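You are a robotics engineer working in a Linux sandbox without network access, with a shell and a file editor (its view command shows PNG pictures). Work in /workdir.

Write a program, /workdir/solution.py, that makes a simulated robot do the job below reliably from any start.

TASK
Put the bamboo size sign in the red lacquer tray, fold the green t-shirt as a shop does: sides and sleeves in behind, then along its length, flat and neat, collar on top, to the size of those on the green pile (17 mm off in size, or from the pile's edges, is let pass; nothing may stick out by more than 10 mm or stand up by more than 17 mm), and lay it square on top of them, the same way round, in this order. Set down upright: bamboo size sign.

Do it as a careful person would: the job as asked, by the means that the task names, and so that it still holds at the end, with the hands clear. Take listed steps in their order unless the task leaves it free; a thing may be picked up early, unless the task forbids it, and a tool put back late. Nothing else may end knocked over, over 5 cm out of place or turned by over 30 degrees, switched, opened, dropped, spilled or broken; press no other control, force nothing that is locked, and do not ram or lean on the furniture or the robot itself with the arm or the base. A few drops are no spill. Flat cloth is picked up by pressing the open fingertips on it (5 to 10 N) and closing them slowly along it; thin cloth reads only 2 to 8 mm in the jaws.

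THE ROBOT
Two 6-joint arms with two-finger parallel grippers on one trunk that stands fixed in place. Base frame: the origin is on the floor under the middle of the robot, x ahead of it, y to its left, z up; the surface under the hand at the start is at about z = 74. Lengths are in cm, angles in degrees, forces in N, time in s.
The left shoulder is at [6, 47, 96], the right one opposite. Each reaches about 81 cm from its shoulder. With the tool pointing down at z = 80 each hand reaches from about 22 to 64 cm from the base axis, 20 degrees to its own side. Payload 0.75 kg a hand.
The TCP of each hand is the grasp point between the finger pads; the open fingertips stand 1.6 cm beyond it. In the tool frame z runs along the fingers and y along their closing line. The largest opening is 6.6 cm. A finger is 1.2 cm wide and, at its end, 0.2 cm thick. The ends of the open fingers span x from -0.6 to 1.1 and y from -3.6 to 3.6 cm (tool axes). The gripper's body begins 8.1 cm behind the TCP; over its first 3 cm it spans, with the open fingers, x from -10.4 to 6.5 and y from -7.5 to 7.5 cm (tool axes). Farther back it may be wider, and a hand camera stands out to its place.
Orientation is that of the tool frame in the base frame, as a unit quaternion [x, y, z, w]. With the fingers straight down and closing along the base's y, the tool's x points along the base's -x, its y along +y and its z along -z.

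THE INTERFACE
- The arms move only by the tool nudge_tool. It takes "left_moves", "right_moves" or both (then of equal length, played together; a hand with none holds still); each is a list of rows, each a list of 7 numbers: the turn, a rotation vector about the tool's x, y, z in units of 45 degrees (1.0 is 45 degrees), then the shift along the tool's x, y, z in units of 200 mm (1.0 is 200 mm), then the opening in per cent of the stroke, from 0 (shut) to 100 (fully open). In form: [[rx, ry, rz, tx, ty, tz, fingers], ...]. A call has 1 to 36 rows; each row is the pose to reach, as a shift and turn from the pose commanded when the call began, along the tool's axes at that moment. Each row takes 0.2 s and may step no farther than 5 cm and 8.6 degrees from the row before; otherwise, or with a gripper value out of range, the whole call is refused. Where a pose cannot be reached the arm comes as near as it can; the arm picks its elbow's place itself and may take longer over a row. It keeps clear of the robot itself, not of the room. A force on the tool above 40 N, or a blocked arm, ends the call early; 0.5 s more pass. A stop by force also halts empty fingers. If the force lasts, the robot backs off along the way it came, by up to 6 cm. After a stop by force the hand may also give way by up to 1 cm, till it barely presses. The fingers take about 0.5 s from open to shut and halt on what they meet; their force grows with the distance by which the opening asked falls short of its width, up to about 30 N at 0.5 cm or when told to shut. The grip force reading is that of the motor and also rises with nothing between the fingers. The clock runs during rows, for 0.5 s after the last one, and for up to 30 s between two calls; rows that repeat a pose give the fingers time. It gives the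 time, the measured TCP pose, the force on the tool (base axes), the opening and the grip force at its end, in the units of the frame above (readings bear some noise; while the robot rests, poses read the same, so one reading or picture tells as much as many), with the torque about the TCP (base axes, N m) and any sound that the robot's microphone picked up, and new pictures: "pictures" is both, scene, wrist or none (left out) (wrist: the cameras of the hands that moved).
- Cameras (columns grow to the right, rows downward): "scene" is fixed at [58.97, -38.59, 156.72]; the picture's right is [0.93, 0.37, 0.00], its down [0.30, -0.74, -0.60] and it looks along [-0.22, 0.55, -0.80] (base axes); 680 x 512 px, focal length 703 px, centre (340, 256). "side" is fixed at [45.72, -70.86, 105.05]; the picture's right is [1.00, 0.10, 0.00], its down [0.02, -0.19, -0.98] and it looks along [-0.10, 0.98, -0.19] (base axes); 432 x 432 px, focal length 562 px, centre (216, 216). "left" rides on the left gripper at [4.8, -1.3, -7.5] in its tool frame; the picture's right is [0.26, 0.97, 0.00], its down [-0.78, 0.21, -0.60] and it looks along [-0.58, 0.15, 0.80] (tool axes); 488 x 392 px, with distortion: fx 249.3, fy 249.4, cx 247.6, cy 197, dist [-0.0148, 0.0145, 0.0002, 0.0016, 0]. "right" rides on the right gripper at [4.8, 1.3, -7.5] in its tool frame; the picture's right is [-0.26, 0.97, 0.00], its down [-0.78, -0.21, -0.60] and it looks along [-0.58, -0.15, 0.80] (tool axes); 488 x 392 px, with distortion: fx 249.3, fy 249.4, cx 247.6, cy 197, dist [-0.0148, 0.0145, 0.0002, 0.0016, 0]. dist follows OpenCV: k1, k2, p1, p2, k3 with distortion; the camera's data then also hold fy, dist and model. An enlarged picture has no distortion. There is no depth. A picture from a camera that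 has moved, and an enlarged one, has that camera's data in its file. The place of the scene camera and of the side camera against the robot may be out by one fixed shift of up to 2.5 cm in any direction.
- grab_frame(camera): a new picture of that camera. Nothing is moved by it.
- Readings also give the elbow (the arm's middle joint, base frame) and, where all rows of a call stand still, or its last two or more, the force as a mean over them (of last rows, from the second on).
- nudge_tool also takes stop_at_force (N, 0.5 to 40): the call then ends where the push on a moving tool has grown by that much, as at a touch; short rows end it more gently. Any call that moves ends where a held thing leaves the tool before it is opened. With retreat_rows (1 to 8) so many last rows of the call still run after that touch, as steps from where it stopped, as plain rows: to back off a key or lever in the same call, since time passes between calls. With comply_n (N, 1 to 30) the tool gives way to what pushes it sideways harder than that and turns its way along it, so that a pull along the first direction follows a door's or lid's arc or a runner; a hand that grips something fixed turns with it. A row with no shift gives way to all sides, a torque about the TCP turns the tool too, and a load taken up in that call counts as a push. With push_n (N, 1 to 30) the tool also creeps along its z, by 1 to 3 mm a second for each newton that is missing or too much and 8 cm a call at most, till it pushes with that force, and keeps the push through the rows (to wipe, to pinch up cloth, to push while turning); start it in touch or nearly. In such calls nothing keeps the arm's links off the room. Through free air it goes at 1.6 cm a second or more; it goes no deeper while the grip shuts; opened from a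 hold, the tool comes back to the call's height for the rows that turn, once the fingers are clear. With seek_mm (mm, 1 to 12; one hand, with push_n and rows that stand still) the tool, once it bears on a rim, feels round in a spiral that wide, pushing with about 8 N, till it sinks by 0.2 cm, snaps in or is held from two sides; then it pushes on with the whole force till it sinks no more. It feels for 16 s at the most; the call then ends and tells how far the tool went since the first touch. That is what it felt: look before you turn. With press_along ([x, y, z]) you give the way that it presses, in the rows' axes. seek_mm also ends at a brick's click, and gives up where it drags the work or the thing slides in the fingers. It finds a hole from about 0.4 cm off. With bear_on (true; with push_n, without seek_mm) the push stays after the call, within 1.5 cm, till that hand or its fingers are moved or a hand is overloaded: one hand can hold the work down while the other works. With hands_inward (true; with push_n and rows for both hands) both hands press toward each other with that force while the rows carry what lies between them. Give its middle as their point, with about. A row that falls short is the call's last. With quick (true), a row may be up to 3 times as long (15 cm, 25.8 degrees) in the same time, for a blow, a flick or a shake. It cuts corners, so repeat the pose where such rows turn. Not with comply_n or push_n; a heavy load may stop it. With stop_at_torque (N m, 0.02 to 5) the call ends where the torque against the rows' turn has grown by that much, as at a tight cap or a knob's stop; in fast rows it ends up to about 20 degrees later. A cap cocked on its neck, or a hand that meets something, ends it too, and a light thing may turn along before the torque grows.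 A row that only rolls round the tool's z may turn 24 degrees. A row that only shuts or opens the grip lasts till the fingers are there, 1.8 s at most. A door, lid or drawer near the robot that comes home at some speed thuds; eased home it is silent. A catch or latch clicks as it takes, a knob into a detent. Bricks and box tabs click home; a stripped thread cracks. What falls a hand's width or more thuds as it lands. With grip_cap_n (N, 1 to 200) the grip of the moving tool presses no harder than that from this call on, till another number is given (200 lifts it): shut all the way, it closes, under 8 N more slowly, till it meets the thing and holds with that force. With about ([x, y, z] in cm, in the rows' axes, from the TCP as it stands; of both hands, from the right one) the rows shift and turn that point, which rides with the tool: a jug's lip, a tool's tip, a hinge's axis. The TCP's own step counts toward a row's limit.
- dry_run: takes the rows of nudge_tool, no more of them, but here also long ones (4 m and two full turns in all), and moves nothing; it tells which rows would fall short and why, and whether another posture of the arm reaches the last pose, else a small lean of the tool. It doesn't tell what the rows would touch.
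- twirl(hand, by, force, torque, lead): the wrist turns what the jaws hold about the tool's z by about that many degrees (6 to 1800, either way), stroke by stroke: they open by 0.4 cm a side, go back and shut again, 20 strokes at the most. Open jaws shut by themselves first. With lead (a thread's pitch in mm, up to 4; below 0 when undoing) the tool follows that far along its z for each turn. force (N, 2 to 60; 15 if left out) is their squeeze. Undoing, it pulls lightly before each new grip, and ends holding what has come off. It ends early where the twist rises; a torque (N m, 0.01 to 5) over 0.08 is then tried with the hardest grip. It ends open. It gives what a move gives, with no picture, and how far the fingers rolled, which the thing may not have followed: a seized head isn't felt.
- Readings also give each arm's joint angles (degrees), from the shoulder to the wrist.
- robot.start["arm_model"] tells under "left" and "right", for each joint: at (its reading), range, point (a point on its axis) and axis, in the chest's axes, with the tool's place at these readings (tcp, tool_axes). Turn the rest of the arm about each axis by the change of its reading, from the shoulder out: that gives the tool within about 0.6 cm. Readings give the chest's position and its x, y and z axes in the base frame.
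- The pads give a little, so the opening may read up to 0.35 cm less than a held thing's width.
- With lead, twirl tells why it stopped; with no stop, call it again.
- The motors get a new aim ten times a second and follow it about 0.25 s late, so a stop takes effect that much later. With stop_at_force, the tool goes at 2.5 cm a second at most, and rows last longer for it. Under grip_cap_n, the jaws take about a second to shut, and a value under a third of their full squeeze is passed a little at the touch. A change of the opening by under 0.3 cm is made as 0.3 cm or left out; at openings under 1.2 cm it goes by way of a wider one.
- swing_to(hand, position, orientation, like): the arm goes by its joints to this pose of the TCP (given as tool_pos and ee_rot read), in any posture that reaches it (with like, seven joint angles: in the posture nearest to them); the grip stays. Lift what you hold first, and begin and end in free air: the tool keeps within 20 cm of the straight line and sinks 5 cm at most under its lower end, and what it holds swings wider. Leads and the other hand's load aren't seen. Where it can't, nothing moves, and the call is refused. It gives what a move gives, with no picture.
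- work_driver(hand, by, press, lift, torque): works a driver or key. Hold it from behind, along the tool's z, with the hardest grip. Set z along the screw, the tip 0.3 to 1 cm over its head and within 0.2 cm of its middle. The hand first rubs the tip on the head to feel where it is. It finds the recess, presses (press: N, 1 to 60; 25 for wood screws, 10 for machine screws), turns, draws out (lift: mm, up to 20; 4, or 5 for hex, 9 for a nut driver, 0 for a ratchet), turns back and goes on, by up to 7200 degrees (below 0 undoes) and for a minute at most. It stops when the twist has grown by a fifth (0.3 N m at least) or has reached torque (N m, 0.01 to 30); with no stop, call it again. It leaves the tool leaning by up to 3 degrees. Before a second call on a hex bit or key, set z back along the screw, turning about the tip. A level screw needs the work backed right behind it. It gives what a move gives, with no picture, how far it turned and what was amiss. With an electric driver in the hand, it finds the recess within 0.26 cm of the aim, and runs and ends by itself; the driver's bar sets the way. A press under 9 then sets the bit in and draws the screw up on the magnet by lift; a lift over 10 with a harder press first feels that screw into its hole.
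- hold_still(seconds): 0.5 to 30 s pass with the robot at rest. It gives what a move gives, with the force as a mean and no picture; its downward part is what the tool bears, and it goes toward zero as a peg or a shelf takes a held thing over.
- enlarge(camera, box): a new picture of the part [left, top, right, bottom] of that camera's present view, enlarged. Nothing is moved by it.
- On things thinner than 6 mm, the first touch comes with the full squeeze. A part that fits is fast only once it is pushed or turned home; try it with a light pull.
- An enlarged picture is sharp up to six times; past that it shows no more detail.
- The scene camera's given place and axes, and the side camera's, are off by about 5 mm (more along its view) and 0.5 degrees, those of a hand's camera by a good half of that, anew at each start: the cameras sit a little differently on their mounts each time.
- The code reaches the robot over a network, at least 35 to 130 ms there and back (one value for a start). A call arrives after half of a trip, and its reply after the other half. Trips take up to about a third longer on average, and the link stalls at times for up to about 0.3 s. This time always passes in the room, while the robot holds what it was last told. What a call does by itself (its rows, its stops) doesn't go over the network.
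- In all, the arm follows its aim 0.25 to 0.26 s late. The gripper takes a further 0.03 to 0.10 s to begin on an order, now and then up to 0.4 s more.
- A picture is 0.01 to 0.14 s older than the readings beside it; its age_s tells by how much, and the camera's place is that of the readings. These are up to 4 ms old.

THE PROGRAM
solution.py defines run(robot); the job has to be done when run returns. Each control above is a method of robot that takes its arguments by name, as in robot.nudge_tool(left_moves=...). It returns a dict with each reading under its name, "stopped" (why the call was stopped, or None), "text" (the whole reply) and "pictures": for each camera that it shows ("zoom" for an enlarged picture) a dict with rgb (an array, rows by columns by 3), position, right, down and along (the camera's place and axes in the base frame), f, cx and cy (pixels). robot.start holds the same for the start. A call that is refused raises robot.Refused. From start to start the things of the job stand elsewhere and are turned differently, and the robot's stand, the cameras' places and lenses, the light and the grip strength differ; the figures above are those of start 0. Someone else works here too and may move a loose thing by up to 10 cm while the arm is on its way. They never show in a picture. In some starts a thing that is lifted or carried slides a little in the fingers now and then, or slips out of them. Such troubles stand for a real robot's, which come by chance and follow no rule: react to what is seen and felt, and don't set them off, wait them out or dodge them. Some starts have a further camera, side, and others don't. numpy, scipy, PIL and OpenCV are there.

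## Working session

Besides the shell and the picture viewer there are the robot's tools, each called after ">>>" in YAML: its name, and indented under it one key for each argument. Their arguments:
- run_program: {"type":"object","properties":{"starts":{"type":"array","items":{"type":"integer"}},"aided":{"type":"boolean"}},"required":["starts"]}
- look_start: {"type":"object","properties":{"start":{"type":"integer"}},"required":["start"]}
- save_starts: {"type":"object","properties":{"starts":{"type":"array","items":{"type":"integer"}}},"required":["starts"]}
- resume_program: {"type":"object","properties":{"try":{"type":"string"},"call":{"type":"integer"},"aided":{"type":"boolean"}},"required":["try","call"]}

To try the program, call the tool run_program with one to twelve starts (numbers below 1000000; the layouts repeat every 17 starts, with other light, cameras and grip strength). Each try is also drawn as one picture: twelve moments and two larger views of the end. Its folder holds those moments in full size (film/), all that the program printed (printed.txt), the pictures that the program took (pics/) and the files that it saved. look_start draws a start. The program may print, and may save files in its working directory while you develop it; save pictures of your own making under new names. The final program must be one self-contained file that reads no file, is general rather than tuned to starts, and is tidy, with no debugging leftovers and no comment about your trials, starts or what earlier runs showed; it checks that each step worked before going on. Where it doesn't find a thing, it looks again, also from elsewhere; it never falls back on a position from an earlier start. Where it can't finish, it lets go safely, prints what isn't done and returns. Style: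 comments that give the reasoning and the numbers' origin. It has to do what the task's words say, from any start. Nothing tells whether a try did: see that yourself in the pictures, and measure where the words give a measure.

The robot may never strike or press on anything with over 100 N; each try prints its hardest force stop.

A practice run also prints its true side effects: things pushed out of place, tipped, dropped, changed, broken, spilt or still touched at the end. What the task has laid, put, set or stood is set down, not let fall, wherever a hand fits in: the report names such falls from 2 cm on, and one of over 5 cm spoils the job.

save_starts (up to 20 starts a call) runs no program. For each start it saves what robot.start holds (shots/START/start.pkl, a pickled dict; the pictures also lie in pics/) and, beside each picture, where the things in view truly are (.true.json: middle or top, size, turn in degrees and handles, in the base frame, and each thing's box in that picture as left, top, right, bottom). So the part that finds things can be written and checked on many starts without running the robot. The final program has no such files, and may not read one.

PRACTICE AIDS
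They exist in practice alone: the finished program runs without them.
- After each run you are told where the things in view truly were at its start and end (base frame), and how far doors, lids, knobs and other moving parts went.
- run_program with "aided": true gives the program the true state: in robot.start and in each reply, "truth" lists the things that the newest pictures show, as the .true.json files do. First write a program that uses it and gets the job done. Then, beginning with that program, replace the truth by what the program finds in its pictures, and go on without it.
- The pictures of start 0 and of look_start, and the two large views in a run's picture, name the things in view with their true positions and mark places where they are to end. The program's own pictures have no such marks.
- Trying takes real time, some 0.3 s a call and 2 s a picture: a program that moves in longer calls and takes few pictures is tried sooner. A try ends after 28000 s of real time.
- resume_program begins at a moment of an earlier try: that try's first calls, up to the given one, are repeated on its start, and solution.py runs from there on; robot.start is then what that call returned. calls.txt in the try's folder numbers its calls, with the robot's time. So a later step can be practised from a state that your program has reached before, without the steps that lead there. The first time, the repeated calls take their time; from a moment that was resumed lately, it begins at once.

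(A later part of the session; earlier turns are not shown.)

```bash
cd /workdir && cat p1_vis.py
```

```text
# ---------------------------------------------------------------- seeing

def mirrored(half):
    """A closed anticlockwise outline from its left half, listed from the hem to the neck."""
    return [(a, -b) for a, b in half] + half[-2::-1]


def rectangle(length, width):
    return mirrored([(-length / 2, 0), (-length / 2, width / 2), (length / 2, width / 2), (length / 2, 0)])


# Measured outlines. The shirt's is (along, across) from the middle of its hem: hem
# corner, armpit, both ends of the cuff, shoulder seam, collar.
SHIRT = mirrored([(0, 0), (0, 16.55), (26.4, 16.55), (24.8, 20.7), (33.7, 26.0), (34.85, 25.1),
                  (40.4, 15.6), (44.25, 6.5), (45.3, 5.35), (44.35, 3.2), (43.8, 0)])
# A shirt of the pile, from its middle, with its collar ahead; it is 22.9 x 18.9 x 2.1 overall.
FOLDED = [(-11.05, 0), (-10.6, -8.2), (-7.7, -9.0), (-1.4, -9.2), (8.6, -8.9), (9.6, -5.7), (10.8, -5.0),
          (9.7, -2.7), (9.3, 0), (9.7, 2.7), (10.9, 5.1), (9.9, 5.9), (8.6, 8.8), (5.5, 9.3), (-1.4, 9.25),
          (-5.9, 8.7), (-8.9, 8.55), (-10.5, 7.7), (-11.05, 0)]
FOLDED_LENGTH, FOLDED_WIDTH = 22.9, 18.9
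PILE_TOP = TABLE + 4.2
SIGN_LENGTH, SIGN_THICKNESS, SIGN_HEIGHT = 9.0, 3.0, 5.5
TRAY_LENGTH, TRAY_WIDTH, TRAY_RIM, TRAY_FLOOR = 15.6, 10.0, 1.3, 0.5


class Shape:
    """An upright prism of one colour: outline points with outward normals, heights, a pose."""

    def __init__(self, colour, points, normals, levels, pose=(0, 0, 0)):
        self.colour, self.points, self.normals, self.levels = colour, points, normals, levels
        self.pose = vec(*pose)
        self.tree = cKDTree(points)

    @classmethod
    def polygon(cls, colour, corners, levels):
        points, normals = [], []
        for p, q in zip(np.array(corners), np.array(corners[1:])):
            length = np.linalg.norm(q - p)
            steps = int(length / 0.15) + 1
            points += [p + (q - p) * (k + 0.5) / steps for k in range(steps)]
            normals += [vec(q[1] - p[1], p[0] - q[0]) / length] * steps
        return cls(colour, np.array(points), np.array(normals), levels)

    def part(self, wanted=lambda along, across: along < np.inf):
        """A copy, with only the stretch of the outline that is wanted."""
        keep = wanted(*self.points.T)
        return Shape(self.colour, self.points[keep], self.normals[keep], self.levels, self.pose)

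    @property
    def yaw(self):
        return self.pose[2]

    def point(self, along=0.0, across=0.0, z=TABLE):
        return at(self.pose, z) + along * heading(self.yaw) + across * heading(self.yaw + 90)

    def local(self, points):
        return (points[..., :2] - self.pose[:2]) @ self.axes()

    def axes(self):
        c, s, _ = heading(self.yaw)
        return np.array([[c, -s], [s, c]])

    def graze(self, origin, rays):
        """How far each ray passes outside the prism (0 on its silhouette), where, the normal
        there, and how far that place lies beside the nearest stretch of the outline."""
        reach = (np.array(self.levels)[:, None] - origin[2]) / rays[:, 2]
        hits = origin + reach[..., None] * rays
        local = self.local(hits)
        distance, nearest = self.tree.query(local)
        normals = self.normals[nearest]
        outward = ((local - self.points[nearest]) * normals).sum(-1)
        best = np.argmin(np.copysign(distance, outward), 0), np.arange(len(rays))
        beside = np.sqrt(np.maximum(distance[best] ** 2 - outward[best] ** 2, 0))
        return outward[best], hits[best], normals[best] @ self.axes().T, beside


def table_colour(picture):
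    """The grey of the table and wall in this camera, which gives its colour cast and brightness."""
    rgb = picture["rgb"][::4, ::4].reshape(-1, 3).astype(np.float32)
    grey = rgb[np.ptp(rgb, axis=1) < 0.18 * rgb.max(1)]
    return np.median(grey[grey[:, 1] > 0.65 * np.percentile(grey[:, 1], 90)], 0)


class View:
    """A picture sorted into colours, with its camera.

    `error` is how far the camera truly lies from where it is read: a shift, and a turn about
    `pivot`. It is expected within `spread` (cm, degrees) of the value first given.
    """

    def __init__(self, picture, grey, pivot, spread, error=None):
        self.picture, self.pivot = picture, pivot
        self.spread = np.repeat(spread, 3)
        self.expected = np.zeros(6) if error is None else error
        self.error = self.expected.copy()
        self.lens = np.array([[picture["f"], 0, picture["cx"] - 0.5],
                              [0, picture.get("fy", picture["f"]), picture["cy"] - 0.5], [0, 0, 1]])
        self.distortion = np.array(picture.get("dist", np.zeros(5)), float)
        r, g, b = cv2.split(cv2.GaussianBlur(picture["rgb"].astype(np.float32), (0, 0), 0.9) / grey)
        # Each threshold lies about halfway between the thing and the table. Of the warm
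        # colours, the lacquer has a hue of 0.06, the tea towel 0.14 and the bamboo 0.6.
        warm = (r - b) / (r + 0.06) - 0.27
        hue = (g - b) / np.maximum(r - b, 0.02)
        self.strength = {"green": (g - np.maximum(r, (r + b) / 2)) / (g + 0.06) - 0.11,
                         "red": warm, "wood": warm}
        self.masks = {"green": self.cleaned(self.strength["green"] > 0),
                      "red": self.cleaned((warm > 0) & (cv2.medianBlur(hue, 5) < 0.11)),
                      "wood": self.cleaned((warm > 0) & (hue > 0.42))}
        self.white = (np.minimum(r, b) > 0.9) & (self.strength["green"] < 0)
        # The robot is black, and hides what is behind it.
        dark = (np.maximum(r, g) < 0.48) & ~self.masks["green"] & ~self.masks["red"] & ~self.masks["wood"]
        dark = cv2.morphologyEx(dark.astype(np.uint8), cv2.MORPH_OPEN, np.ones((5, 5)))
        self.hidden = cv2.dilate(dark, np.ones((9, 9))) > 0
        self.hidden[:3] = self.hidden[-3:] = self.hidden[:, :3] = self.hidden[:, -3:] = True
        self.traced = {}

    @staticmethod
    def cleaned(mask):
        """The mask without specks and holes (the print, the label)."""
        mask = cv2.morphologyEx(mask.astype(np.uint8), cv2.MORPH_OPEN, np.ones((3, 3)))
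        contours = cv2.findContours(mask, cv2.RETR_EXTERNAL, cv2.CHAIN_APPROX_NONE)[0]
        large = [c for c in contours if cv2.contourArea(c) > 120]
        return cv2.drawContours(np.zeros_like(mask), large, -1, 1, -1) > 0

    def camera(self):
        """The camera's corrected place, and its axes as columns."""
        turn = cv2.Rodrigues(np.radians(self.error[3:]))[0]
        axes = np.column_stack([self.picture[k] for k in ("right", "down", "along")])
        return self.pivot + self.error[:3] + turn @ (self.picture["position"] - self.pivot), turn @ axes

    def unproject(self, pixels):
        """Rays through pixels, in the camera's axes."""
        if not len(pixels):
            return np.zeros((0, 3))
        flat = cv2.undistortPoints(np.array(pixels, float)[:, None], self.lens, self.distortion)[:, 0]
        return np.column_stack([flat, np.ones(len(flat))])

    def trace(self, colour):
        """Rays through the unhidden edge of a colour, and through the pixels just outside it."""
        if colour not in self.traced:
            mask = self.masks[colour].astype(np.uint8)
            edge, outside = [np.zeros((0, 2))], [np.zeros((0, 2))]
            for contour in cv2.findContours(mask, cv2.RETR_EXTERNAL, cv2.CHAIN_APPROX_NONE)[0]:
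                p = contour[:, 0]
                out = (np.roll(p, -4, 0) - np.roll(p, 4, 0))[:, ::-1] * vec(-1, 1)
                out /= np.maximum(np.linalg.norm(out, axis=1, keepdims=True), 1e-6)
                keep = ~self.hidden[p[:, 1], p[:, 0]] & (np.arange(len(p)) % 2 == 0)
                p, out = p[keep], out[keep]
                q = np.rint(p + out).astype(int)
                here, there = (self.strength[colour][s[:, 1], s[:, 0]] for s in (p, q))
                p = p + (q - p) * np.clip(here / np.maximum(here - there, 1e-3), 0, 1)[:, None]
                edge.append(p)
                outside.append(p + out)
            edge, outside = self.unproject(np.vstack(edge)), self.unproject(np.vstack(outside))
            falling = edge @ self.camera()[1][2] < -0.3 * np.linalg.norm(edge, axis=1)
            self.traced[colour] = edge[falling], outside[falling]
        return self.traced[colour]

    def on_plane(self, rays, z):
        origin, axes = self.camera()
        rays = rays @ axes.T
        return origin[:2] + rays[:, :2] * ((z - origin[2]) / rays[:, 2])[:, None]

    def evidence(self, colour, points):
        """For each point: 1 if it shows the colour, -1 if another, 0 if it isn't seen."""
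        origin, axes = self.camera()
        seen = (points - origin) @ axes @ self.lens.T
        depth = np.maximum(seen[..., 2], 1e-3)
        rows, columns = self.hidden.shape
        u = np.clip(np.rint(seen[..., 0] / depth), 0, columns - 1).astype(int)
        v = np.clip(np.rint(seen[..., 1] / depth), 0, rows - 1).astype(int)
        return np.where(self.hidden[v, u], 0, np.where(self.masks[colour][v, u], 1, -1))


def search(views, shape, yaws, step=0.5):
    """Set the shape to the place on the table that matches it best; return the match (1 at most)."""
    x, y = np.meshgrid(np.arange(-15, 110, step), np.arange(-75, 95, step), indexing="ij")
    grid = np.stack([x, y, np.full_like(x, np.mean(shape.levels))], -1)
    votes = np.array([v.evidence(shape.colour, grid) for v in views])
    seen = (votes.sum(0) / np.maximum(np.abs(votes).sum(0), 1)).astype(np.float32)
    middle = (shape.points.min(0) + shape.points.max(0)) / 2
    border = round(2.5 / step)
    half = int(np.linalg.norm(shape.points - middle, axis=1).max() / step) + border
    best = -np.inf, None
    for yaw in yaws:
        shape.pose = vec(0, 0, yaw)
        outline = np.rint((shape.points - middle) @ shape.axes().T / step + half).astype(np.int32)
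        inside = cv2.fillPoly(np.zeros((2 * half + 1,) * 2, np.float32), [outline[:, ::-1].copy()], 1)
        around = cv2.dilate(inside, np.ones((2 * border + 1,) * 2)) - inside
        match = cv2.matchTemplate(seen, (inside / inside.sum() - around / around.sum()) / 2, cv2.TM_CCORR)
        i, j = np.unravel_index(match.argmax(), match.shape)
        if match[i, j] > best[0]:
            best = match[i, j], vec(*(grid[i + half, j + half, :2] - shape.axes() @ middle), yaw)
    shape.pose = best[1]
    return best[0]


def adjust(views, free, fixed=(), scales=(3, 1.5, 0.8, 0.4, 0.2, 0.15), drift=(10, 10, 30)):
    """Move the free shapes and the cameras till the silhouettes meet the edges in the pictures.

    Gauss-Newton steps with Cauchy weights of a shrinking scale (cm); `drift` is how far the
    shapes are expected to move. Returns the share of each shape's outline that edges confirm.
    """
    shapes = [*free, *fixed]
    first = [s.pose.copy() for s in free]
    spread = np.concatenate([v.spread for v in views] + [drift] * len(free))
    confirmed = {}
    for scale in np.repeat(scales, 3):
        offset = np.concatenate([v.error - v.expected for v in views] + [s.pose - p for s, p in zip(free, first)])
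        matrix, slope = np.diag(spread ** -2.0), offset / spread ** 2
        confirmed = {s: [np.full((1, 2), 1e3)] for s in shapes}
        for i, view in enumerate(views):
            origin, axes = view.camera()
            for colour in {s.colour for s in shapes}:
                rays = view.trace(colour)[0] @ axes.T
                if not len(rays):
                    continue
                alike = [s for s in shapes if s.colour == colour]
                grazes = [s.graze(origin, rays) for s in alike]
                owner = np.argmin([np.copysign(np.hypot(g[0], g[3]), g[0]) for g in grazes], 0)
                for k, (shape, (miss, hit, normal, beside)) in enumerate(zip(alike, grazes)):
                    use = (owner == k) & (beside < 0.4) & (np.abs(miss) < 3 * scale)
                    miss, hit, normal, ray = miss[use], hit[use], normal[use], rays[use]
                    push = np.column_stack([normal, -(normal * ray[:, :2]).sum(1) / ray[:, 2]])
                    jacobian = np.zeros((len(miss), len(spread)))
                    jacobian[:, 6 * i:6 * i + 3] = push
                    jacobian[:, 6 * i + 3:6 * i + 6] = np.radians(np.cross(hit - view.pivot, push))
                    if shape in free:
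                        j = 6 * len(views) + 3 * free.index(shape)
                        arm = hit[:, :2] - shape.pose[:2]
                        jacobian[:, j:j + 2] = -normal
                        jacobian[:, j + 2] = np.radians(arm[:, 1] * normal[:, 0] - arm[:, 0] * normal[:, 1])
                    # Neighbouring edge points err together, so each counts as if 0.4 cm uncertain.
                    weight = 1 / (1 + (miss / scale) ** 2) / (0.4 ** 2 + (3 * scale) ** 2) / (push ** 2).sum(1)
                    matrix += jacobian.T @ (jacobian * weight[:, None])
                    slope += jacobian.T @ (weight * miss)
                    confirmed[shape].append(shape.local(hit))
        step = -np.linalg.solve(matrix, slope)
        for i, view in enumerate(views):
            view.error += step[6 * i:6 * i + 6]
        for shape, change in zip(free, step[6 * len(views):].reshape(-1, 3)):
            shape.pose += change
    return [np.mean(cKDTree(np.vstack(confirmed[s])).query(s.points)[0] < 0.7) for s in shapes]


def flat_shirt():
    return Shape.polygon("green", SHIRT, [TABLE + 0.25])


def folded_shirt(top):
    return Shape.polygon("green", FOLDED, [top - 1.6, top - 0.6])


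def tray_shape():
    return Shape.polygon("red", rectangle(TRAY_LENGTH, TRAY_WIDTH), [TABLE, TABLE + TRAY_RIM])


def sign_shape(foot):
    return Shape.polygon("wood", rectangle(SIGN_LENGTH, SIGN_THICKNESS), foot + np.linspace(0, SIGN_HEIGHT, 12))


def cloth_outline(views, pile, low, high):
    """The edge of the cloth as it lies, without the pile. A camera sees an edge that faces it
    at the height `low`, and one that faces away at `high`."""
    points, normals = [], []
    for view in views:
        edge, outside = view.trace("green")
        origin, axes = view.camera()
        clear = np.ones(len(edge), bool)
        for shirt in pile:
            miss, _, _, beside = shirt.graze(origin, edge @ axes.T)
            clear &= (miss > 0) & (np.hypot(miss, beside) > 1.5)
        edge, outside = edge[clear], outside[clear]
        foot = view.on_plane(edge, low)
        normal = view.on_plane(outside, low) - foot
        # Perspective keeps tangents, not normals, so the normal is found from the tangent.
        along = edge + np.cross(UP, outside - edge)
        tangent = view.on_plane(along, low) - foot
        normal -= tangent * ((normal * tangent).sum(1) / (tangent ** 2).sum(1).clip(1e-12))[:, None]
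        normal /= np.linalg.norm(normal, axis=1, keepdims=True).clip(1e-9)
        facing = ((origin[:2] - foot) * normal).sum(1) > 0
        points.append(np.where(facing[:, None], foot, view.on_plane(edge, high)))
        normals.append(normal)
    if sum(map(len, points)) < 50:
        raise Failed("the t-shirt is not in sight")
    return Shape("green", np.vstack(points), np.vstack(normals), [low, high])


def lay_along(shape, outline, reach=8, swing=28):
    """Move the shape, by up to `reach` cm and `swing` degrees, to where it best follows the outline."""
    tree = cKDTree(np.hstack([outline.points, 2 * outline.normals]))
    shifts = np.mgrid[-reach:reach + 1, -reach:reach + 1].reshape(2, -1).T
    middle = shape.points.mean(0)
    places, first = shape.point(*middle)[:2] + shifts, shape.yaw
    best = np.inf, None
    for twist in range(-swing, swing + 1, 4):
        shape.pose[2] = first + twist
        points = places[:, None] + (shape.points[::7] - middle) @ shape.axes().T
        normals = np.broadcast_to(2 * shape.normals[::7] @ shape.axes().T, points.shape)
        misses = tree.query(np.concatenate([points, normals], -1), distance_upper_bound=1.5)[0].clip(0, 1.5)
        # Of equal fits, the nearest is taken.
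        costs = misses.mean(1) + 0.005 * np.hypot(*shifts.T) + 0.001 * abs(twist)
        if costs.min() < best[0]:
            best = costs.min(), vec(*(places[costs.argmin()] - shape.axes() @ middle), shape.yaw)
    shape.pose = best[1]


def side_of(outline, frame, facing, start, end):
    """The straight side of an outline whose normal is `facing` degrees from the frame's axis, as
    its distance from the frame's origin at both ends of the stretch from `start` to `end`.

    The stretch is counted along the frame's axis for a long side, and across it for an end."""
    out = heading(frame.yaw + facing)[:2]
    position = frame.local(outline.points)[:, 0 if facing % 180 else 1]
    use = (outline.normals @ out > 0.75) & (position > start) & (position < end)
    if use.sum() < 5:
        raise Failed("an edge of the t-shirt is not where it should be")
    share = (position[use] - start) / (end - start) - 0.5
    distance = (outline.points[use] - frame.pose[:2]) @ out
    level, rise = np.median(distance), 0.0
    for scale in (1.5, 1, 0.6, 0.4, 0.4):
        weight = 1 / (1 + ((distance - level - rise * share) / scale) ** 2)
        basis = np.column_stack([np.ones_like(share), share])
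        level, rise = np.linalg.solve(basis.T @ (basis * weight[:, None]) + np.diag([0, 0.05]),
                                      basis.T @ (weight * distance))
    return vec(level - rise / 2, level + rise / 2)
```

```bash
cd /workdir && cat mock.py rl.py tops.py sv.py who.py t11.py ed.py; ls old runs
```

```text
"""stand-in with drawn pictures: catches exceptions, refused rows, joint limits and near collisions before a slow real run"""
import os,sys,numpy as np,cv2,kin,itertools
from c2 import *
def box(x,y,z,n=(3,3,2)): return np.array(list(itertools.product(*[np.linspace(*r,k) for r,k in zip((x,y,z),n)])))
BODY=np.vstack([box((-2.5,2.5),(-7.5,7.5),(-11.1,-8.1),(3,7,2)),box((3.5,6.5),(-2.3,2.3),(-9.5,-7)),box((-10.4,-3),(-2.5,2.5),(-14,-8.1),(4,3,3)),box((-3.5,3.5),(-3,3),(-21,-11),(3,3,4))])
class Mock:
    class Refused(Exception): pass
    def __init__(s,i):
        s.start=start(i); s.t=0; s.o={h:100 for h in HANDS}; s.T=true_shapes(truth(i)); s.stage=''; s.worst={}
        s.P={h:(np.array(s.start[h+'_tool_pos'],float),Rotation.from_quat(s.start[h+'_ee_rot']).as_matrix()) for h in HANDS}; s.P0=dict(s.P)
        s.J={h:kin.joints(h,*s.P[h]) for h in HANDS}; s.wall=round((s.T[1].pose[0]-33.3)/5)*5+72.5
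        s.fing={h:cv2.morphologyEx((s.start['pictures'][h]['rgb'].max(2)<70).astype(np.uint8),cv2.MORPH_OPEN,np.ones((7,7)))>0 for h in HANDS}
        for h in HANDS: s.fing[h][:100]=0
    def rep(s):
        r=dict(s.start); r.update(time=round(s.t,1),stopped=None,text='',pictures={})
        for h,(p,R) in s.P.items():
            p=p.copy(); p[2]+=max(0,74.1-(p+1.6*R[:,2])[2]); r[h+'_gripper_force']=25.
            r[h+'_tool_pos']=list(p); r[h+'_ee_rot']=list(Rotation.from_matrix(R).as_quat()); r[h+'_width']=max(2.9 if 'sign' in s.stage else 1.0 if 'pile' in s.stage else .4,s.o[h]*.066)
        return r
    def low(s,k,v):
        k=(s.stage,k); s.worst[k]=min(s.worst.get(k,1e9),v)
        if os.environ.get('K')==' '.join(k) and v<2.5: print(k[1],round(v,1),*[((p+1.6*R[:,2]).round(1).tolist(),R[:,2].round(2).tolist()) for p,R in s.P.values()])
    def check(s,hands):
        B={h:s.P[h][0]+BODY@s.P[h][1].T for h in HANDS}
        s.low('hands',cKDTree(B['left']).query(B['right'])[0].min()-1)
        for h in hands:
            p,R=s.P[h]; j=kin.joints(h,p,R); alt=j+[0,0,0,180,-2*j[4],180]
            C=[s.J[h]+wrap(x-s.J[h]) for x in (j,alt)]; j=min(C,key=lambda x:abs(x-s.J[h]).sum())
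            os.environ.get('J')==s.stage+h[0] and print(j.round(),(p+1.6*R[:,2]).round(1),R[:,2].round(2)); s.low(h[0]+' jump',(45-abs(j-s.J[h]).max())/5); s.J[h]=j
            s.low(h[0]+' j4',(175-abs(j[3]))/4); s.low(h[0]+' j6',(175-abs(j[5]))/4); s.low(h[0]+' j5',min(126-j[4],j[4]+105)/2); s.low(h[0]+' sing',abs(j[4])/5)
            s.low(h[0]+' reach',G['spare_reach'](h,p+1.6*R[:,2],R)+1.2)
            b=B[h]; s.low(h[0]+' table',b[:,2].min()-74); s.low(h[0]+' wall',s.wall-b[:,0].max()); s.low(h[0]+' platform',np.maximum(b[:,0]-17.5,b[:,2]-83.3).min())
            for n,t,d,z in (('pile',s.T[1],(12,10.5),78.2),('sign',s.T[4],(4.5,1.5),s.T[4].levels[-1])):
                s.low(h[0]+' '+n,np.maximum((abs(t.local(b))-d).max(1),b[:,2]-z).min())
    def nudge_tool(s,left_moves=None,right_moves=None,quick=False,**kw):
        k=3 if quick else 1; M={h:m for h,m in (('left',left_moves),('right',right_moves)) if m is not None}; P0=dict(s.P)
        n,=set(map(len,M.values())); assert 1<=n<=36
        for i in range(n):
            for h in M:
                m=np.array(M[h][i]); p0,R0=P0[h]; p=p0+R0@m[3:6]*20; R=R0@Rotation.from_rotvec(m[:3]*np.pi/4).as_matrix()
                assert np.linalg.norm(p-s.P[h][0])<=5*k and np.degrees(Rotation.from_matrix(R.T@s.P[h][1]).magnitude())<=8.6*k,'row too long'
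                s.P[h]=(p,R); s.o[h]=m[6]
            s.check(M)
        if 'push_n' in kw and 'sign' not in s.stage:
            for h in M:
                p,R=s.P[h]; s.P[h]=(p+R[:,2]*(74.1-.11*kw['push_n']-(p+1.6*R[:,2])[2])/R[2,2],R)
        s.t+=.2*n+.6; return s.rep()
    def grab_frame(s,camera):
        pic=dict(s.start['pictures'][camera])
        if camera in HANDS:
            M=s.P[camera][1]@s.P0[camera][1].T; pic['position']=s.P[camera][0]+M@(pic['position']-s.P0[camera][0])
            for k in('right','down','along'): pic[k]=M@pic[k]
        im=np.full_like(pic['rgb'],160); A=np.column_stack([pic[k] for k in('right','down','along')])
        for t in (s.T[3],s.T[2],s.T[1],s.T[0],s.T[4]):
            for z in np.linspace(t.levels[0],t.levels[-1],12):
                d=(np.column_stack([t.points@t.axes().T+t.pose[:2],np.full(len(t.points),z)])-pic['position'])@A; d=d[d[:,2]>1]
                if len(d)>2: cv2.fillPoly(im,[np.int32((d[:,:2]/d[:,2:]*pic['f']+[pic['cx']-.5,pic['cy']-.5])*8)],{'green':(75,130,90),'red':(130,50,45),'wood':(190,150,90)}[t.colour],shift=3)
        if camera in HANDS: im[s.fing[camera]]=35
        pic['rgb']=im; r=s.rep(); r['pictures']={camera:pic}; return r
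    def hold_still(s,seconds): s.t+=seconds; return s.rep()
    def swing_to(s,hand,position,orientation,like=None): s.P[hand]=(np.array(position),Rotation.from_quat(orientation).as_matrix()); s.t+=1; return s.rep()
    def advance(s,job):
        T=s.T; pile=T[1]
        def cut(lo,hi,pose): T[0]=Shape.polygon('green',[p for k,p in enumerate([(a,np.clip(b,lo,hi)) for a,b in flat_shirt().points[::3]]) ] and dedupe([(a,np.clip(b,lo,hi)) for a,b in flat_shirt().points[::3]]),[74.4]); T[0].pose=vec(*pose)
        if s.moved<3: return
        if s.stage=='move_sign': T[4]=sign_shape(74.5); T[4].pose=T[3].pose
        if s.stage=='turn_shirt': T[0].pose=vec(job.middle,-30.5,88)
        if s.stage=='fold_first_side': cut(-9.4,30,(52.6,-29,91))
        if s.stage=='fold_second_side': cut(-9.4,9.4,(52.6,-29,91))
        if s.stage=='turn_strip': cut(-9.4,9.4,(23.2,-1.3,1))
        if s.stage=='fold_in_half': T[0]=folded_shirt(76.6); T[0].pose=job.shirt.pose+[.5,.5,2]
        if s.stage=='lay_on_pile': T[0]=folded_shirt(80.8); T[0].pose=pile.pose
def dedupe(P): return [p for p,q in zip(P,[(1e9,1e9)]+P) if np.hypot(p[0]-q[0],p[1]-q[1])>.01]
if __name__=='__main__':
  for i in map(int,sys.argv[2:]):
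    G={}; exec(compile(open('solution.py').read(),'solution.py','exec'),G); G['startno']=lambda:i; G['STOP_AT']=None; m=Mock(i%17); m.moved=0
    if sys.argv[1]=='q': G['_log']=lambda *a: print(*a) if 'Traceback' in str(a[0]) else None
    st,lk,nt=G['stage'],G['Job'].look,m.nudge_tool
    def stage(job,name): m.stage=name; m.moved=0; st(job,name)
    def look(job,*a,**k): m.advance(job); return lk(job,*a,**k)
    def nudge(**k): m.moved+=1; return nt(**k)
    G['stage']=stage; G['Job'].look=look; m.nudge_tool=nudge
    G['run'](m); print(i,'sim time',round(m.t),{' '.join(k):round(float(v),1) for k,v in m.worst.items() if v<1.8})
"""read a run's log"""
import pickle,glob,sys
from c2 import *
from vis import top,project
def load(run,i):
    d=sorted(glob.glob(f'runs/{int(run):03}_start{i}'))[0]
    L,S=pickle.load(open(d+'/log.pkl','rb')); out=[]; last={}
    for k,(who,kw,rep) in enumerate(L):
        last={**last,**rep}
        for c,cam in (rep.get('pictures') or {}).items(): out.append(dict(k=k,c=c,cam=cam,truth=rep.get('truth'),r=last,who=who))
    return L,S,out
def starts(run): return sorted(int(d.split('start')[-1]) for d in glob.glob(f'runs/{int(run):03}_start*'))
def grid(ims,cols,name='v/a.jpg',w=None):
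    if w: ims=[cv2.resize(i,(w,int(w*i.shape[0]/i.shape[1])),interpolation=cv2.INTER_AREA) for i in ims]
    H=max(i.shape[0] for i in ims); W=max(i.shape[1] for i in ims)
    ims=[np.pad(i,((0,H-i.shape[0]),(0,W-i.shape[1]),(0,0))) for i in ims]
    ims+=[np.zeros_like(ims[0])]*(-len(ims)%cols)
    Image.fromarray(np.vstack([np.hstack(ims[k:k+cols]) for k in range(0,len(ims),cols)])).save(name,quality=88)
def label(im,t):
    im=np.ascontiguousarray(im); cv2.putText(im,str(t),(4,im.shape[0]-6),0,.55,(255,255,255),3); cv2.putText(im,str(t),(4,im.shape[0]-6),0,.55,(200,0,0),1); return im
def mkview(p,st=None,fitted=False):
    c=p['c']; g=st['grey'][c] if st and c in st['grey'] else table_colour(p['cam'])
    piv=tip(p['r'],c) if c in HANDS else np.array(p['cam']['position'],float)
    if fitted: return View(p['cam'],g,piv,(.03,.05),st['errors'][c])
    return View(p['cam'],g,piv,(.6,2.5) if c in HANDS else (1.3,.5))

def tp(v,**k):
    o,ax=v.camera(); cam={**v.picture,'position':o,'right':ax[:,0],'down':ax[:,1],'along':ax[:,2]}; return top(cam,**k)
"""python3 tops.py RUN scale stage,stage starts... : top views at the lookout after each stage"""
from rl import *
run=int(sys.argv[1]); s=float(sys.argv[2]); names=sys.argv[3].split(','); ims=[]
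I=list(map(int,sys.argv[4:])) or starts(run)
for n in names:
  for i in I:
    L,S,P=load(run,i); st=S[1][2]
    k=[j for j,x in enumerate(S) if n in x[0]]
    Q=[]
    if k:
        lo=S[k[0]][1]; hi=S[k[0]+1][1] if k[0]+1<len(S) else 1e9
        Q=[p for p in P if lo<p['k']<=hi and 'look' in p['who'] and p['c'] in HANDS][-2:]
    if len(Q)<2: ims.append(np.zeros((9,9,3),np.uint8)); continue
    y0,y1=(-36,22) if n in('first','second','turn_shirt') else (-5,53) if n=='lay' else (-26,32)
    A,B=[tp(mkview(p,st,True),s=s,x0=16,x1=72,y0=y0,y1=y1,z=78.2 if n=='lay' else 74.8) for p in Q]
    c=int((y1+(8 if n in('first','second','turn_shirt') else 22))*s); A[:,c:]=B[:,c:]; ims.append(label(A,f'{i} {n}'))
grid(ims,min(len(I),max(1,int(1950/(58*s)))))
"""python3 sv.py RUN START cols w k1 k2 ... : pictures of calls; side/scene cropped about the green"""
from rl import *
def crop(p,half=19):
    im=p['cam']['rgb']
    if p['c'] in HANDS: return im
    T=[t for t in p['truth'] or [] if t['name']=='green t-shirt']
    c=np.array(T[0]['centre']) if T else vec(38,5,78)
    u,v=project(p['cam'],c+[0,0,3]); d=(c-p['cam']['position'])@p['cam']['along']; r=int(half*p['cam']['f']/d); q=int(r*.8)
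    im=np.pad(im,((300,300),(300,300),(0,0)))[int(v)+300-q:int(v)+300+q,int(u)+300-r:int(u)+300+r]
    return cv2.resize(im,(488,392),interpolation=cv2.INTER_CUBIC)
if __name__=='__main__':
    L,S,P=load(sys.argv[1],int(sys.argv[2])); K=list(map(int,sys.argv[5:]))
    if not K: print([(p['k'],p['c']) for p in P])
    else: grid([label(crop(p),f"{p['k']} {p['c']} {p['who'][-22:]}") for k in K for p in P if p['k']==k],int(sys.argv[3]),w=int(sys.argv[4]))
"""python3 who.py RUN cols w 'who:cam:index,...' starts : pictures chosen by caller name"""
from sv import *
run=int(sys.argv[1]); ims=[]
for i in list(map(int,sys.argv[5:])) or starts(run):
    L,S,P=load(run,i)
    for spec in sys.argv[4].split(','):
        w,c,n,*h=spec.split(':'); Q=[p for p in P if w in p['who'] and p['c']==c]
        try: p=Q[int(n)]; ims.append(label(crop(p,*map(float,h)),f"{i} #{p['k']}"))
        except IndexError: ims.append(np.zeros((392,488,3),np.uint8))
grid(ims,int(sys.argv[2]),w=int(sys.argv[3]))
from rl import *
run=int(sys.argv[1])
def fingers(r,h):
    R=Rotation.from_quat(r[h+'_ee_rot']).as_matrix(); t=tip(r,h); F=[t+s*r[h+'_width']/2*R[:,1] for s in(-1,1)]
    return sorted(F,key=lambda f:f[2])
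for i in starts(run):
    L,S,P=load(run,i)
    for name in sys.argv[2:]:
      for k in [k for k,l in enumerate(L) if name in l[0] and l[0].endswith('shut')]:
        j=max(j for j in range(k) if 'press' in L[j][0]); o=f'{i:2} {name}'
        for h in HANDS:
            if h+'_moves' not in L[k][1]: continue
            (a,b),(c,d)=fingers(L[j][2],h),fingers(L[k][2],h); u=at(b-a,0); u/=np.linalg.norm(u)
            o+=f" | {h[0]} outer z {a[2]-74:.1f} inner z {b[2]-74:.1f}>{d[2]-74:.1f} inner moved in {(d-b)@u:.1f} side {np.cross(u,d-b)[2]:.1f} w {L[k][2][h+'_width']}"
        print(o)
def rep(f,a,b):
    s=open(f).read(); assert s.count(a)==1,(a,s.count(a)); open(f,'w').write(s.replace(a,b))
def between(f,a,b,new):
    s=open(f).read(); i=s.index(a); j=s.index(b,i+1); open(f,'w').write(s[:i]+new+s[j:])
old:
e1.py
e2.py
e3.py
e4.py
p3_job_011.py
t1.py
t2.py
t4.py

runs:
002_start0
003_start0
003_start6
003_start7
004_start0
004_start12
006_start0
006_start29
006_start39
006_start44
006_start5
006_start56
007_start0
007_start29
007_start39
007_start44
008_start39
009_start0
009_start13
009_start14
009_start15
009_start18
009_start19
009_start29
009_start44
009_start5
009_start50
009_start6
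009_start8
010_start0
010_start18
010_start19
010_start29
010_start39
010_start44
010_start5
010_start6
011_start0
011_start18
011_start19
011_start29
011_start39
011_start44
011_start5
011_start6
012_start0
012_start18
012_start19
012_start29
012_start39
012_start44
012_start5
012_start50
012_start51
012_start56
012_start6
012_start68
```

```bash
cd /workdir && sed -n '/def turn_strip/,$p' old/p3_job_011.py; cat kin.py
```

```text
    def turn_strip(self):
        """Slide the strip round till it lies between the arms, its collar toward the robot."""
        self.measure_strip()
        strip = self.shirt
        centre = strip.point(22.5)
        stages = [((180 - strip.yaw) * s, vec(np.interp(s, (0, 0.6, 1), (centre[0], 42, min(42, self.middle - 2.5))),
                                              np.interp(s, (0, 0.4, 1), (centre[1], centre[1], -1)), TABLE))
                  for s in np.arange(1, 13) / 12]
        self.slide({"left": strip.point(34, 3), "right": strip.point(11, -4)}, {"left": -90, "right": 10}, centre, stages, 3 * LAYER)
        strip.pose[2] = 180
        self.look()

    def fold_in_half(self):
        """Take both hem corners from the side and turn the hem half over onto the sleeves."""
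        outline, _ = self.measure_strip()
        strip = self.shirt
        held, depth, skew = 2.4, 2.7, P['hem_skew']
        ahead = wrap(strip.yaw - 180)
        back, leftward = heading(strip.yaw), heading(ahead + 90)
        signs = {"left": 1, "right": -1}
        # The hands take the edges aslant and lean forward, for the sake of their reach and their roll.
        edges = {hand: (strip.point(held, -sign * side_of(outline, strip, -90 * sign, held - 1, held + 12)[0]), ahead + sign * (90 - skew),
                        lean(28, ahead - sign * skew) @ down(ahead - sign * skew)) for hand, sign in signs.items()}
        offsets = self.clamp(edges, [outline, *self.pile], depth, 5.2, (9, 22), 2 * LAYER)
        start = strip.point(held + depth * np.sin(np.radians(skew)))
        crease = start[0] - 52
        reach = 19.1 - P['short']
        path = ((1.5, 4, 10), (crease / 2, 14, 45), (crease, P['top'], 75), (crease + 0.5, 21, 90), (crease + 0.4 * reach, 17, 110),
                (crease + 0.75 * reach, 11.5, 135), (crease + 0.95 * reach, 6.5, 152), (crease + reach + 0.4, P['drop'], 160))

        def pose(hand, along, z, roll):
            point, out, turn = edges[hand]
            turn = about(leftward, -roll) @ lean(np.interp(roll, (0, 90, 160), (40, 90, 144)), out + 180) @ turn
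            return point - depth * heading(out) + offsets[hand] + along * back + 0.5 * signs[hand] * leftward + z * UP, turn

        self.carry({hand: [pose(hand, *p) for p in path[:4]] for hand in HANDS})
        snap('side', 'scene')
        self.carry({hand: [pose(hand, *p) for p in path[4:]] for hand in HANDS})
        snap('scene')
        self.let_go({hand: 3.3 * sign * leftward + 1.5 * back + P['wipe_up'] * UP for hand, sign in signs.items()})
        self.shirt.pose = vec(*(start + (crease + 12) * back)[:2], strip.yaw)
        note('packet aim', self.shirt.pose)
        self.look()
        snap('side')

    def measure_packet(self):
        """Set the shirt's frame on the middle of the packet's open end; returns its outline and size."""
        packet = self.shirt
        outline = cloth_outline(self.views, self.pile, TABLE + 0.6, TABLE + 2.0)
        for _ in range(2):
            left, right = side_of(outline, packet, 90, -8, 7), side_of(outline, packet, -90, -8, 7)
            crease, neck = side_of(outline, packet, 180, -7, 7), side_of(outline, packet, 0, -2.5, 2.5).mean()
            slant = np.degrees((np.diff(left - right)[0] / 15 + np.diff(crease)[0] / 14) / 3)
            packet.pose = vec(*packet.point((neck - crease.mean()) / 2, (left - right).mean() / 2)[:2], packet.yaw + slant)
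        size = vec(neck + crease.mean(), (left + right).mean())
        note('packet', packet.pose, size, left, right, crease)
        return outline, size

    def lay_on_pile(self):
        """Lift the packet by its open end, and lay it over onto the pile: crease first, face up."""
        arms, pile, packet = self.arms, self.pile[0], self.shirt
        outline, (length, _) = self.measure_packet()
        depth = P['depth']
        self.clamp({"left": (packet.point(length / 2), packet.yaw, down(packet.yaw + 90))}, [outline, *self.pile],
                   depth, STROKE, P['scoop'], 3 * LAYER)
        radius = length - depth
        crease = 0.3 - (length + COLLAR - NECK) / 2
        upright = down(pile.yaw - 90)
        self.carry({"left": [(packet.point(length / 2 - depth - back, 0, TABLE + z), lean(angle, packet.yaw + 180) @ down(packet.yaw + 90))
                             for back, z, angle in ((0.5, 4, 45), (4, 12, 35), (10, radius + 2, 10))]
                    + [(packet.point(length / 2 - depth - 10, 0, PILE_TOP + radius + 3), upright)]})
        snap('side', 'right')
        self.carry({"left": [(pile.point(crease + 3, 0, PILE_TOP + radius + 3) + self.offset, upright)]})
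        snap('side', 'right')
        way = [(pile.point(crease, 0, PILE_TOP + radius + 1.5), upright)]
        way[0][0][0] = max(way[0][0][0], 19.5)
        for angle in range(10, 91, 16):
            s, c = np.sin(np.radians(angle)), np.cos(np.radians(angle))
            way.append((pile.point(crease + (radius + 0.3) * s - 2 * c, 0, PILE_TOP + 1.7 * s + (radius - 1.5) * c),
                        lean(min(angle, P['end_lean']), pile.yaw + 180) @ upright))
        self.carry({"left": [(tip + self.offset, turn) for tip, turn in way]}, speed=8)
        note('end', arms.tip('left') - way[-1][0] - self.offset)
        snap('scene', 'right')
        self.let_go({"left": 5 * heading(pile.yaw) + 0.8 * UP}, opening=2.6)
        self.look((*HANDS, "scene"))
        snap('side')


def run(robot):
    job = Job(robot)
    for step in (job.survey, job.move_sign, job.turn_shirt, job.fold_first_side, job.fold_second_side,
                 job.turn_strip, job.fold_in_half, job.lay_on_pile):
        stage(job, step.__name__)
        step()
from lib0 import *
UPPER,FORE,HAND=30.59,30.0,19.97
def joints(h,p,R):
    w=p-HAND*R[:,2]-SH[h]; r=np.hypot(w[0],w[1]); d=min(np.linalg.norm(w),UPPER+FORE-1e-3)
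    up=np.arctan2(w[2],r)+np.arccos((UPPER**2+d*d-FORE**2)/(2*UPPER*d))
    el=np.pi-np.arccos((UPPER**2+FORE**2-d*d)/(2*UPPER*FORE))
    yaw=np.arctan2(w[1],w[0])
    F=Rot.from_euler('ZY',[yaw,np.pi/2-up+el]).as_matrix()
    return np.degrees([yaw,up,el,*Rot.from_matrix(F.T@R).as_euler('ZYZ')])
```

View /workdir/start0/pics/000_scene.png

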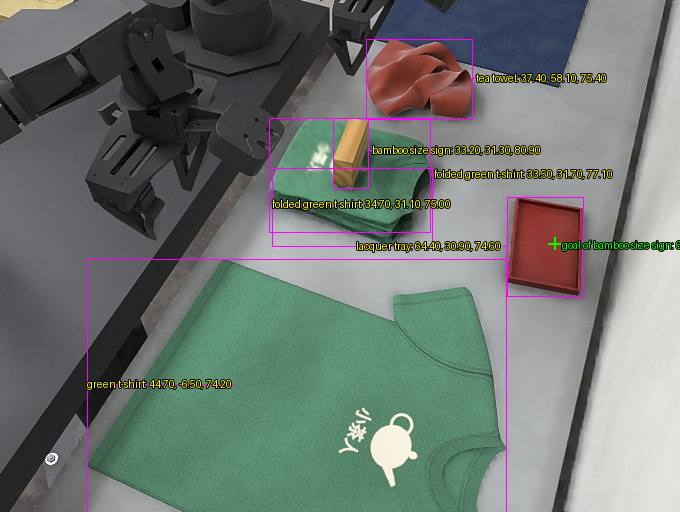

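```bash
cd /workdir && python3 tops.py 12 5.5 turn_strip,half,lay 0 29 39 50 56 68 && cat runs/012_start68/log.txt | sed -n '/== turn_strip/,$p' | cut -c1-220
```

```text
== turn_strip (after call 63) cpu=2.2
  # strip 0.9 [54.69, -28.85, 91.1] [18.04, 18.52]
[64] slide.hover.travel t=88.4 | l [54.5, 4.2, 83.7] F=[-10, 9, 1] w=0.0 g=16 | r [51.5, -20.5, 84.7] F=[-10, -5, 0] w=0.0 g=17
[65] turn_strip.slide.hover t=89.9 | l [55.0, 3.8, 77.5] F=[1, 1, 1] w=0.0 g=16 | r [52.1, -19.9, 78.2] F=[2, 1, 2] w=0.0 g=16
[66] slide.press.shift t=92.1 | l [54.1, 3.7, 74.6] F=[-9, 9, 6] w=0.0 g=16 | r [51.4, -19.7, 74.5] F=[0, -1, 2] w=0.0 g=17
[67] turn_strip.slide.carry t=97.6 | l [56.8, -2.0, 75.0] F=[-5, 3, 6] w=0.0 g=16 | r [32.4, 2.5, 74.4] F=[-5, -10, 5] w=0.0 g=17
[68] turn_strip.slide.shift t=98.6 | l [56.6, -1.0, 78.0] F=[2, -2, -4] w=0.0 g=16 | r [32.0, 1.8, 78.5] F=[2, 2, -4] w=0.0 g=17
[69] turn_strip.look.travel t=101.3 | l [30.9, 38.3, 115.4] F=[0, 0, -3] w=6.54 g=0 | r [40.1, -37.0, 112.3] F=[-1, 0, -4] w=6.61 g=0
== fold_in_half (after call 71) cpu=2.4
  # strip 0.82 [23.6, 0.22, -2.27] [17.51, 18.4]
  # neck 42.55
[72] clamp.hover.travel t=103.4 | l [26.6, 9.2, 83.2] F=[-4, 5, 0] w=5.39 g=0 | r [25.5, -9.9, 84.3] F=[0, -1, 1] w=5.35 g=0
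[73] fold_in_half.clamp.hover t=104.9 | l [27.1, 8.3, 76.9] F=[-1, 0, 3] w=5.39 g=0 | r [25.8, -9.3, 77.4] F=[1, 2, 2] w=5.35 g=0
  # hand error left [0.62, 0.22, 0.06, 0.37, -0.12, 2.09] [0.36, 0.0, 0.03]
  # hand error right [-0.1, 0.19, -0.01, 0.12, 0.09, 1.18] [0.31, 0.0, 0.0]
[76] clamp.press.shift t=107.6 | l [25.7, 8.3, 74.4] F=[2, 0, 6] w=5.39 g=1 | r [25.5, -9.8, 74.6] F=[-1, -2, 9] w=5.39 g=1
[79] fold_in_half.clamp.shut t=109.8 | l [25.5, 5.6, 74.4] F=[0, -1, 5] w=0.32 g=20 | r [25.6, -7.2, 74.5] F=[0, 1, 4] w=0.35 g=21
[82] attempt.fold_in_half.carry t=114.4 | l [38.6, 5.3, 94.5] F=[1, 0, 2] w=0.28 g=21 | r [38.5, -8.2, 94.7] F=[3, 0, 3] w=0.35 g=21
[85] attempt.fold_in_half.carry t=117.8 | l [54.0, 4.7, 80.1] F=[-8, 5, 4] w=0.28 g=21 | r [53.7, -8.5, 80.4] F=[-8, -3, 3] w=0.32 g=21
[88] attempt.fold_in_half.carry t=119.5 | l [55.3, 4.5, 77.2] F=[-8, 4, 4] w=0.28 g=21 | r [54.9, -8.4, 77.2] F=[-7, -3, 2] w=0.32 g=21
[90] attempt.fold_in_half.let_go t=120.8 | l [55.3, 4.5, 77.2] F=[-8, 4, 3] w=2.38 g=0 | r [55.0, -8.3, 77.2] F=[-9, -4, 3] w=2.42 g=0
[92] fold_in_half.let_go.carry t=122.6 | l [55.4, 9.1, 83.6] F=[4, -2, -4] w=2.38 g=0 | r [55.1, -12.7, 83.9] F=[7, 5, -4] w=2.42 g=0
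[93] attempt.fold_in_half t=125.1 | l [42.4, 21.5, 101.3] F=[7, -6, 3] w=2.38 g=0 | r [42.2, -21.7, 101.0] F=[7, 6, 3] w=2.42 g=0
  # packet aim [49.33, -0.8, -2.27]
[94] fold_in_half.look.travel t=127.4 | l [31.4, 38.6, 115.3] F=[0, 0, -2] w=6.61 g=0 | r [39.8, -37.2, 112.9] F=[0, 1, -4] w=6.58 g=0
== lay_on_pile (after call 98) cpu=2.8
  # packet [51.28, -1.12, -2.5] [23.11, 19.46] [9.75, 9.86] [9.37, 9.93] [11.46, 11.64]
[99] clamp.hover.travel t=130.0 | l [40.4, -0.7, 84.3] F=[-7, 11, 0] w=6.61 g=0
[100] lay_on_pile.clamp.hover t=131.5 | l [40.8, -1.1, 77.5] F=[0, 0, 2] w=6.61 g=0
  # hand error left [0.37, 0.01, 0.06, -0.27, 0.58, 1.88] [0.26, 0.0, 0.0]
[102] clamp.press.shift t=134.1 | l [40.4, -0.5, 74.5] F=[-5, 9, 8] w=6.61 g=0
[104] lay_on_pile.clamp.shut t=136.3 | l [43.3, -1.1, 74.3] F=[0, -1, 7] w=0.45 g=6
[106] attempt.lay_on_pile.check_grip t=137.2 | l [43.3, -1.1, 74.3] F=[1, -2, 7] w=0.45 g=6
[107] attempt.lay_on_pile.carry t=140.5 | l [40.9, 1.9, 96.2] F=[0, -1, -4] w=0.42 g=5
[111] attempt.lay_on_pile.carry t=146.3 | l [46.6, 32.2, 101.1] F=[9, -4, 2] w=0.42 g=5
[115] attempt.lay_on_pile.carry t=150.2 | l [34.9, 31.8, 87.7] F=[5, -4, -1] w=0.42 g=5
[118] attempt.lay_on_pile.carry t=153.2 | l [25.3, 31.1, 79.5] F=[2, 0, 3] w=0.45 g=6
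  # end [0.85, -0.57, -0.13]
[121] attempt.lay_on_pile.let_go t=154.5 | l [25.2, 31.1, 79.4] F=[1, 0, 3] w=2.62 g=0
[123] lay_on_pile.let_go.carry t=156.3 | l [23.6, 31.6, 88.2] F=[0, 1, -3] w=2.62 g=0
[124] lay_on_pile.look.travel t=159.3 | l [30.7, 38.4, 115.3] F=[-4, 1, -4] w=6.61 g=0 | r [39.9, -37.3, 113.3] F=[1, 1, 0] w=6.58 g=0
```

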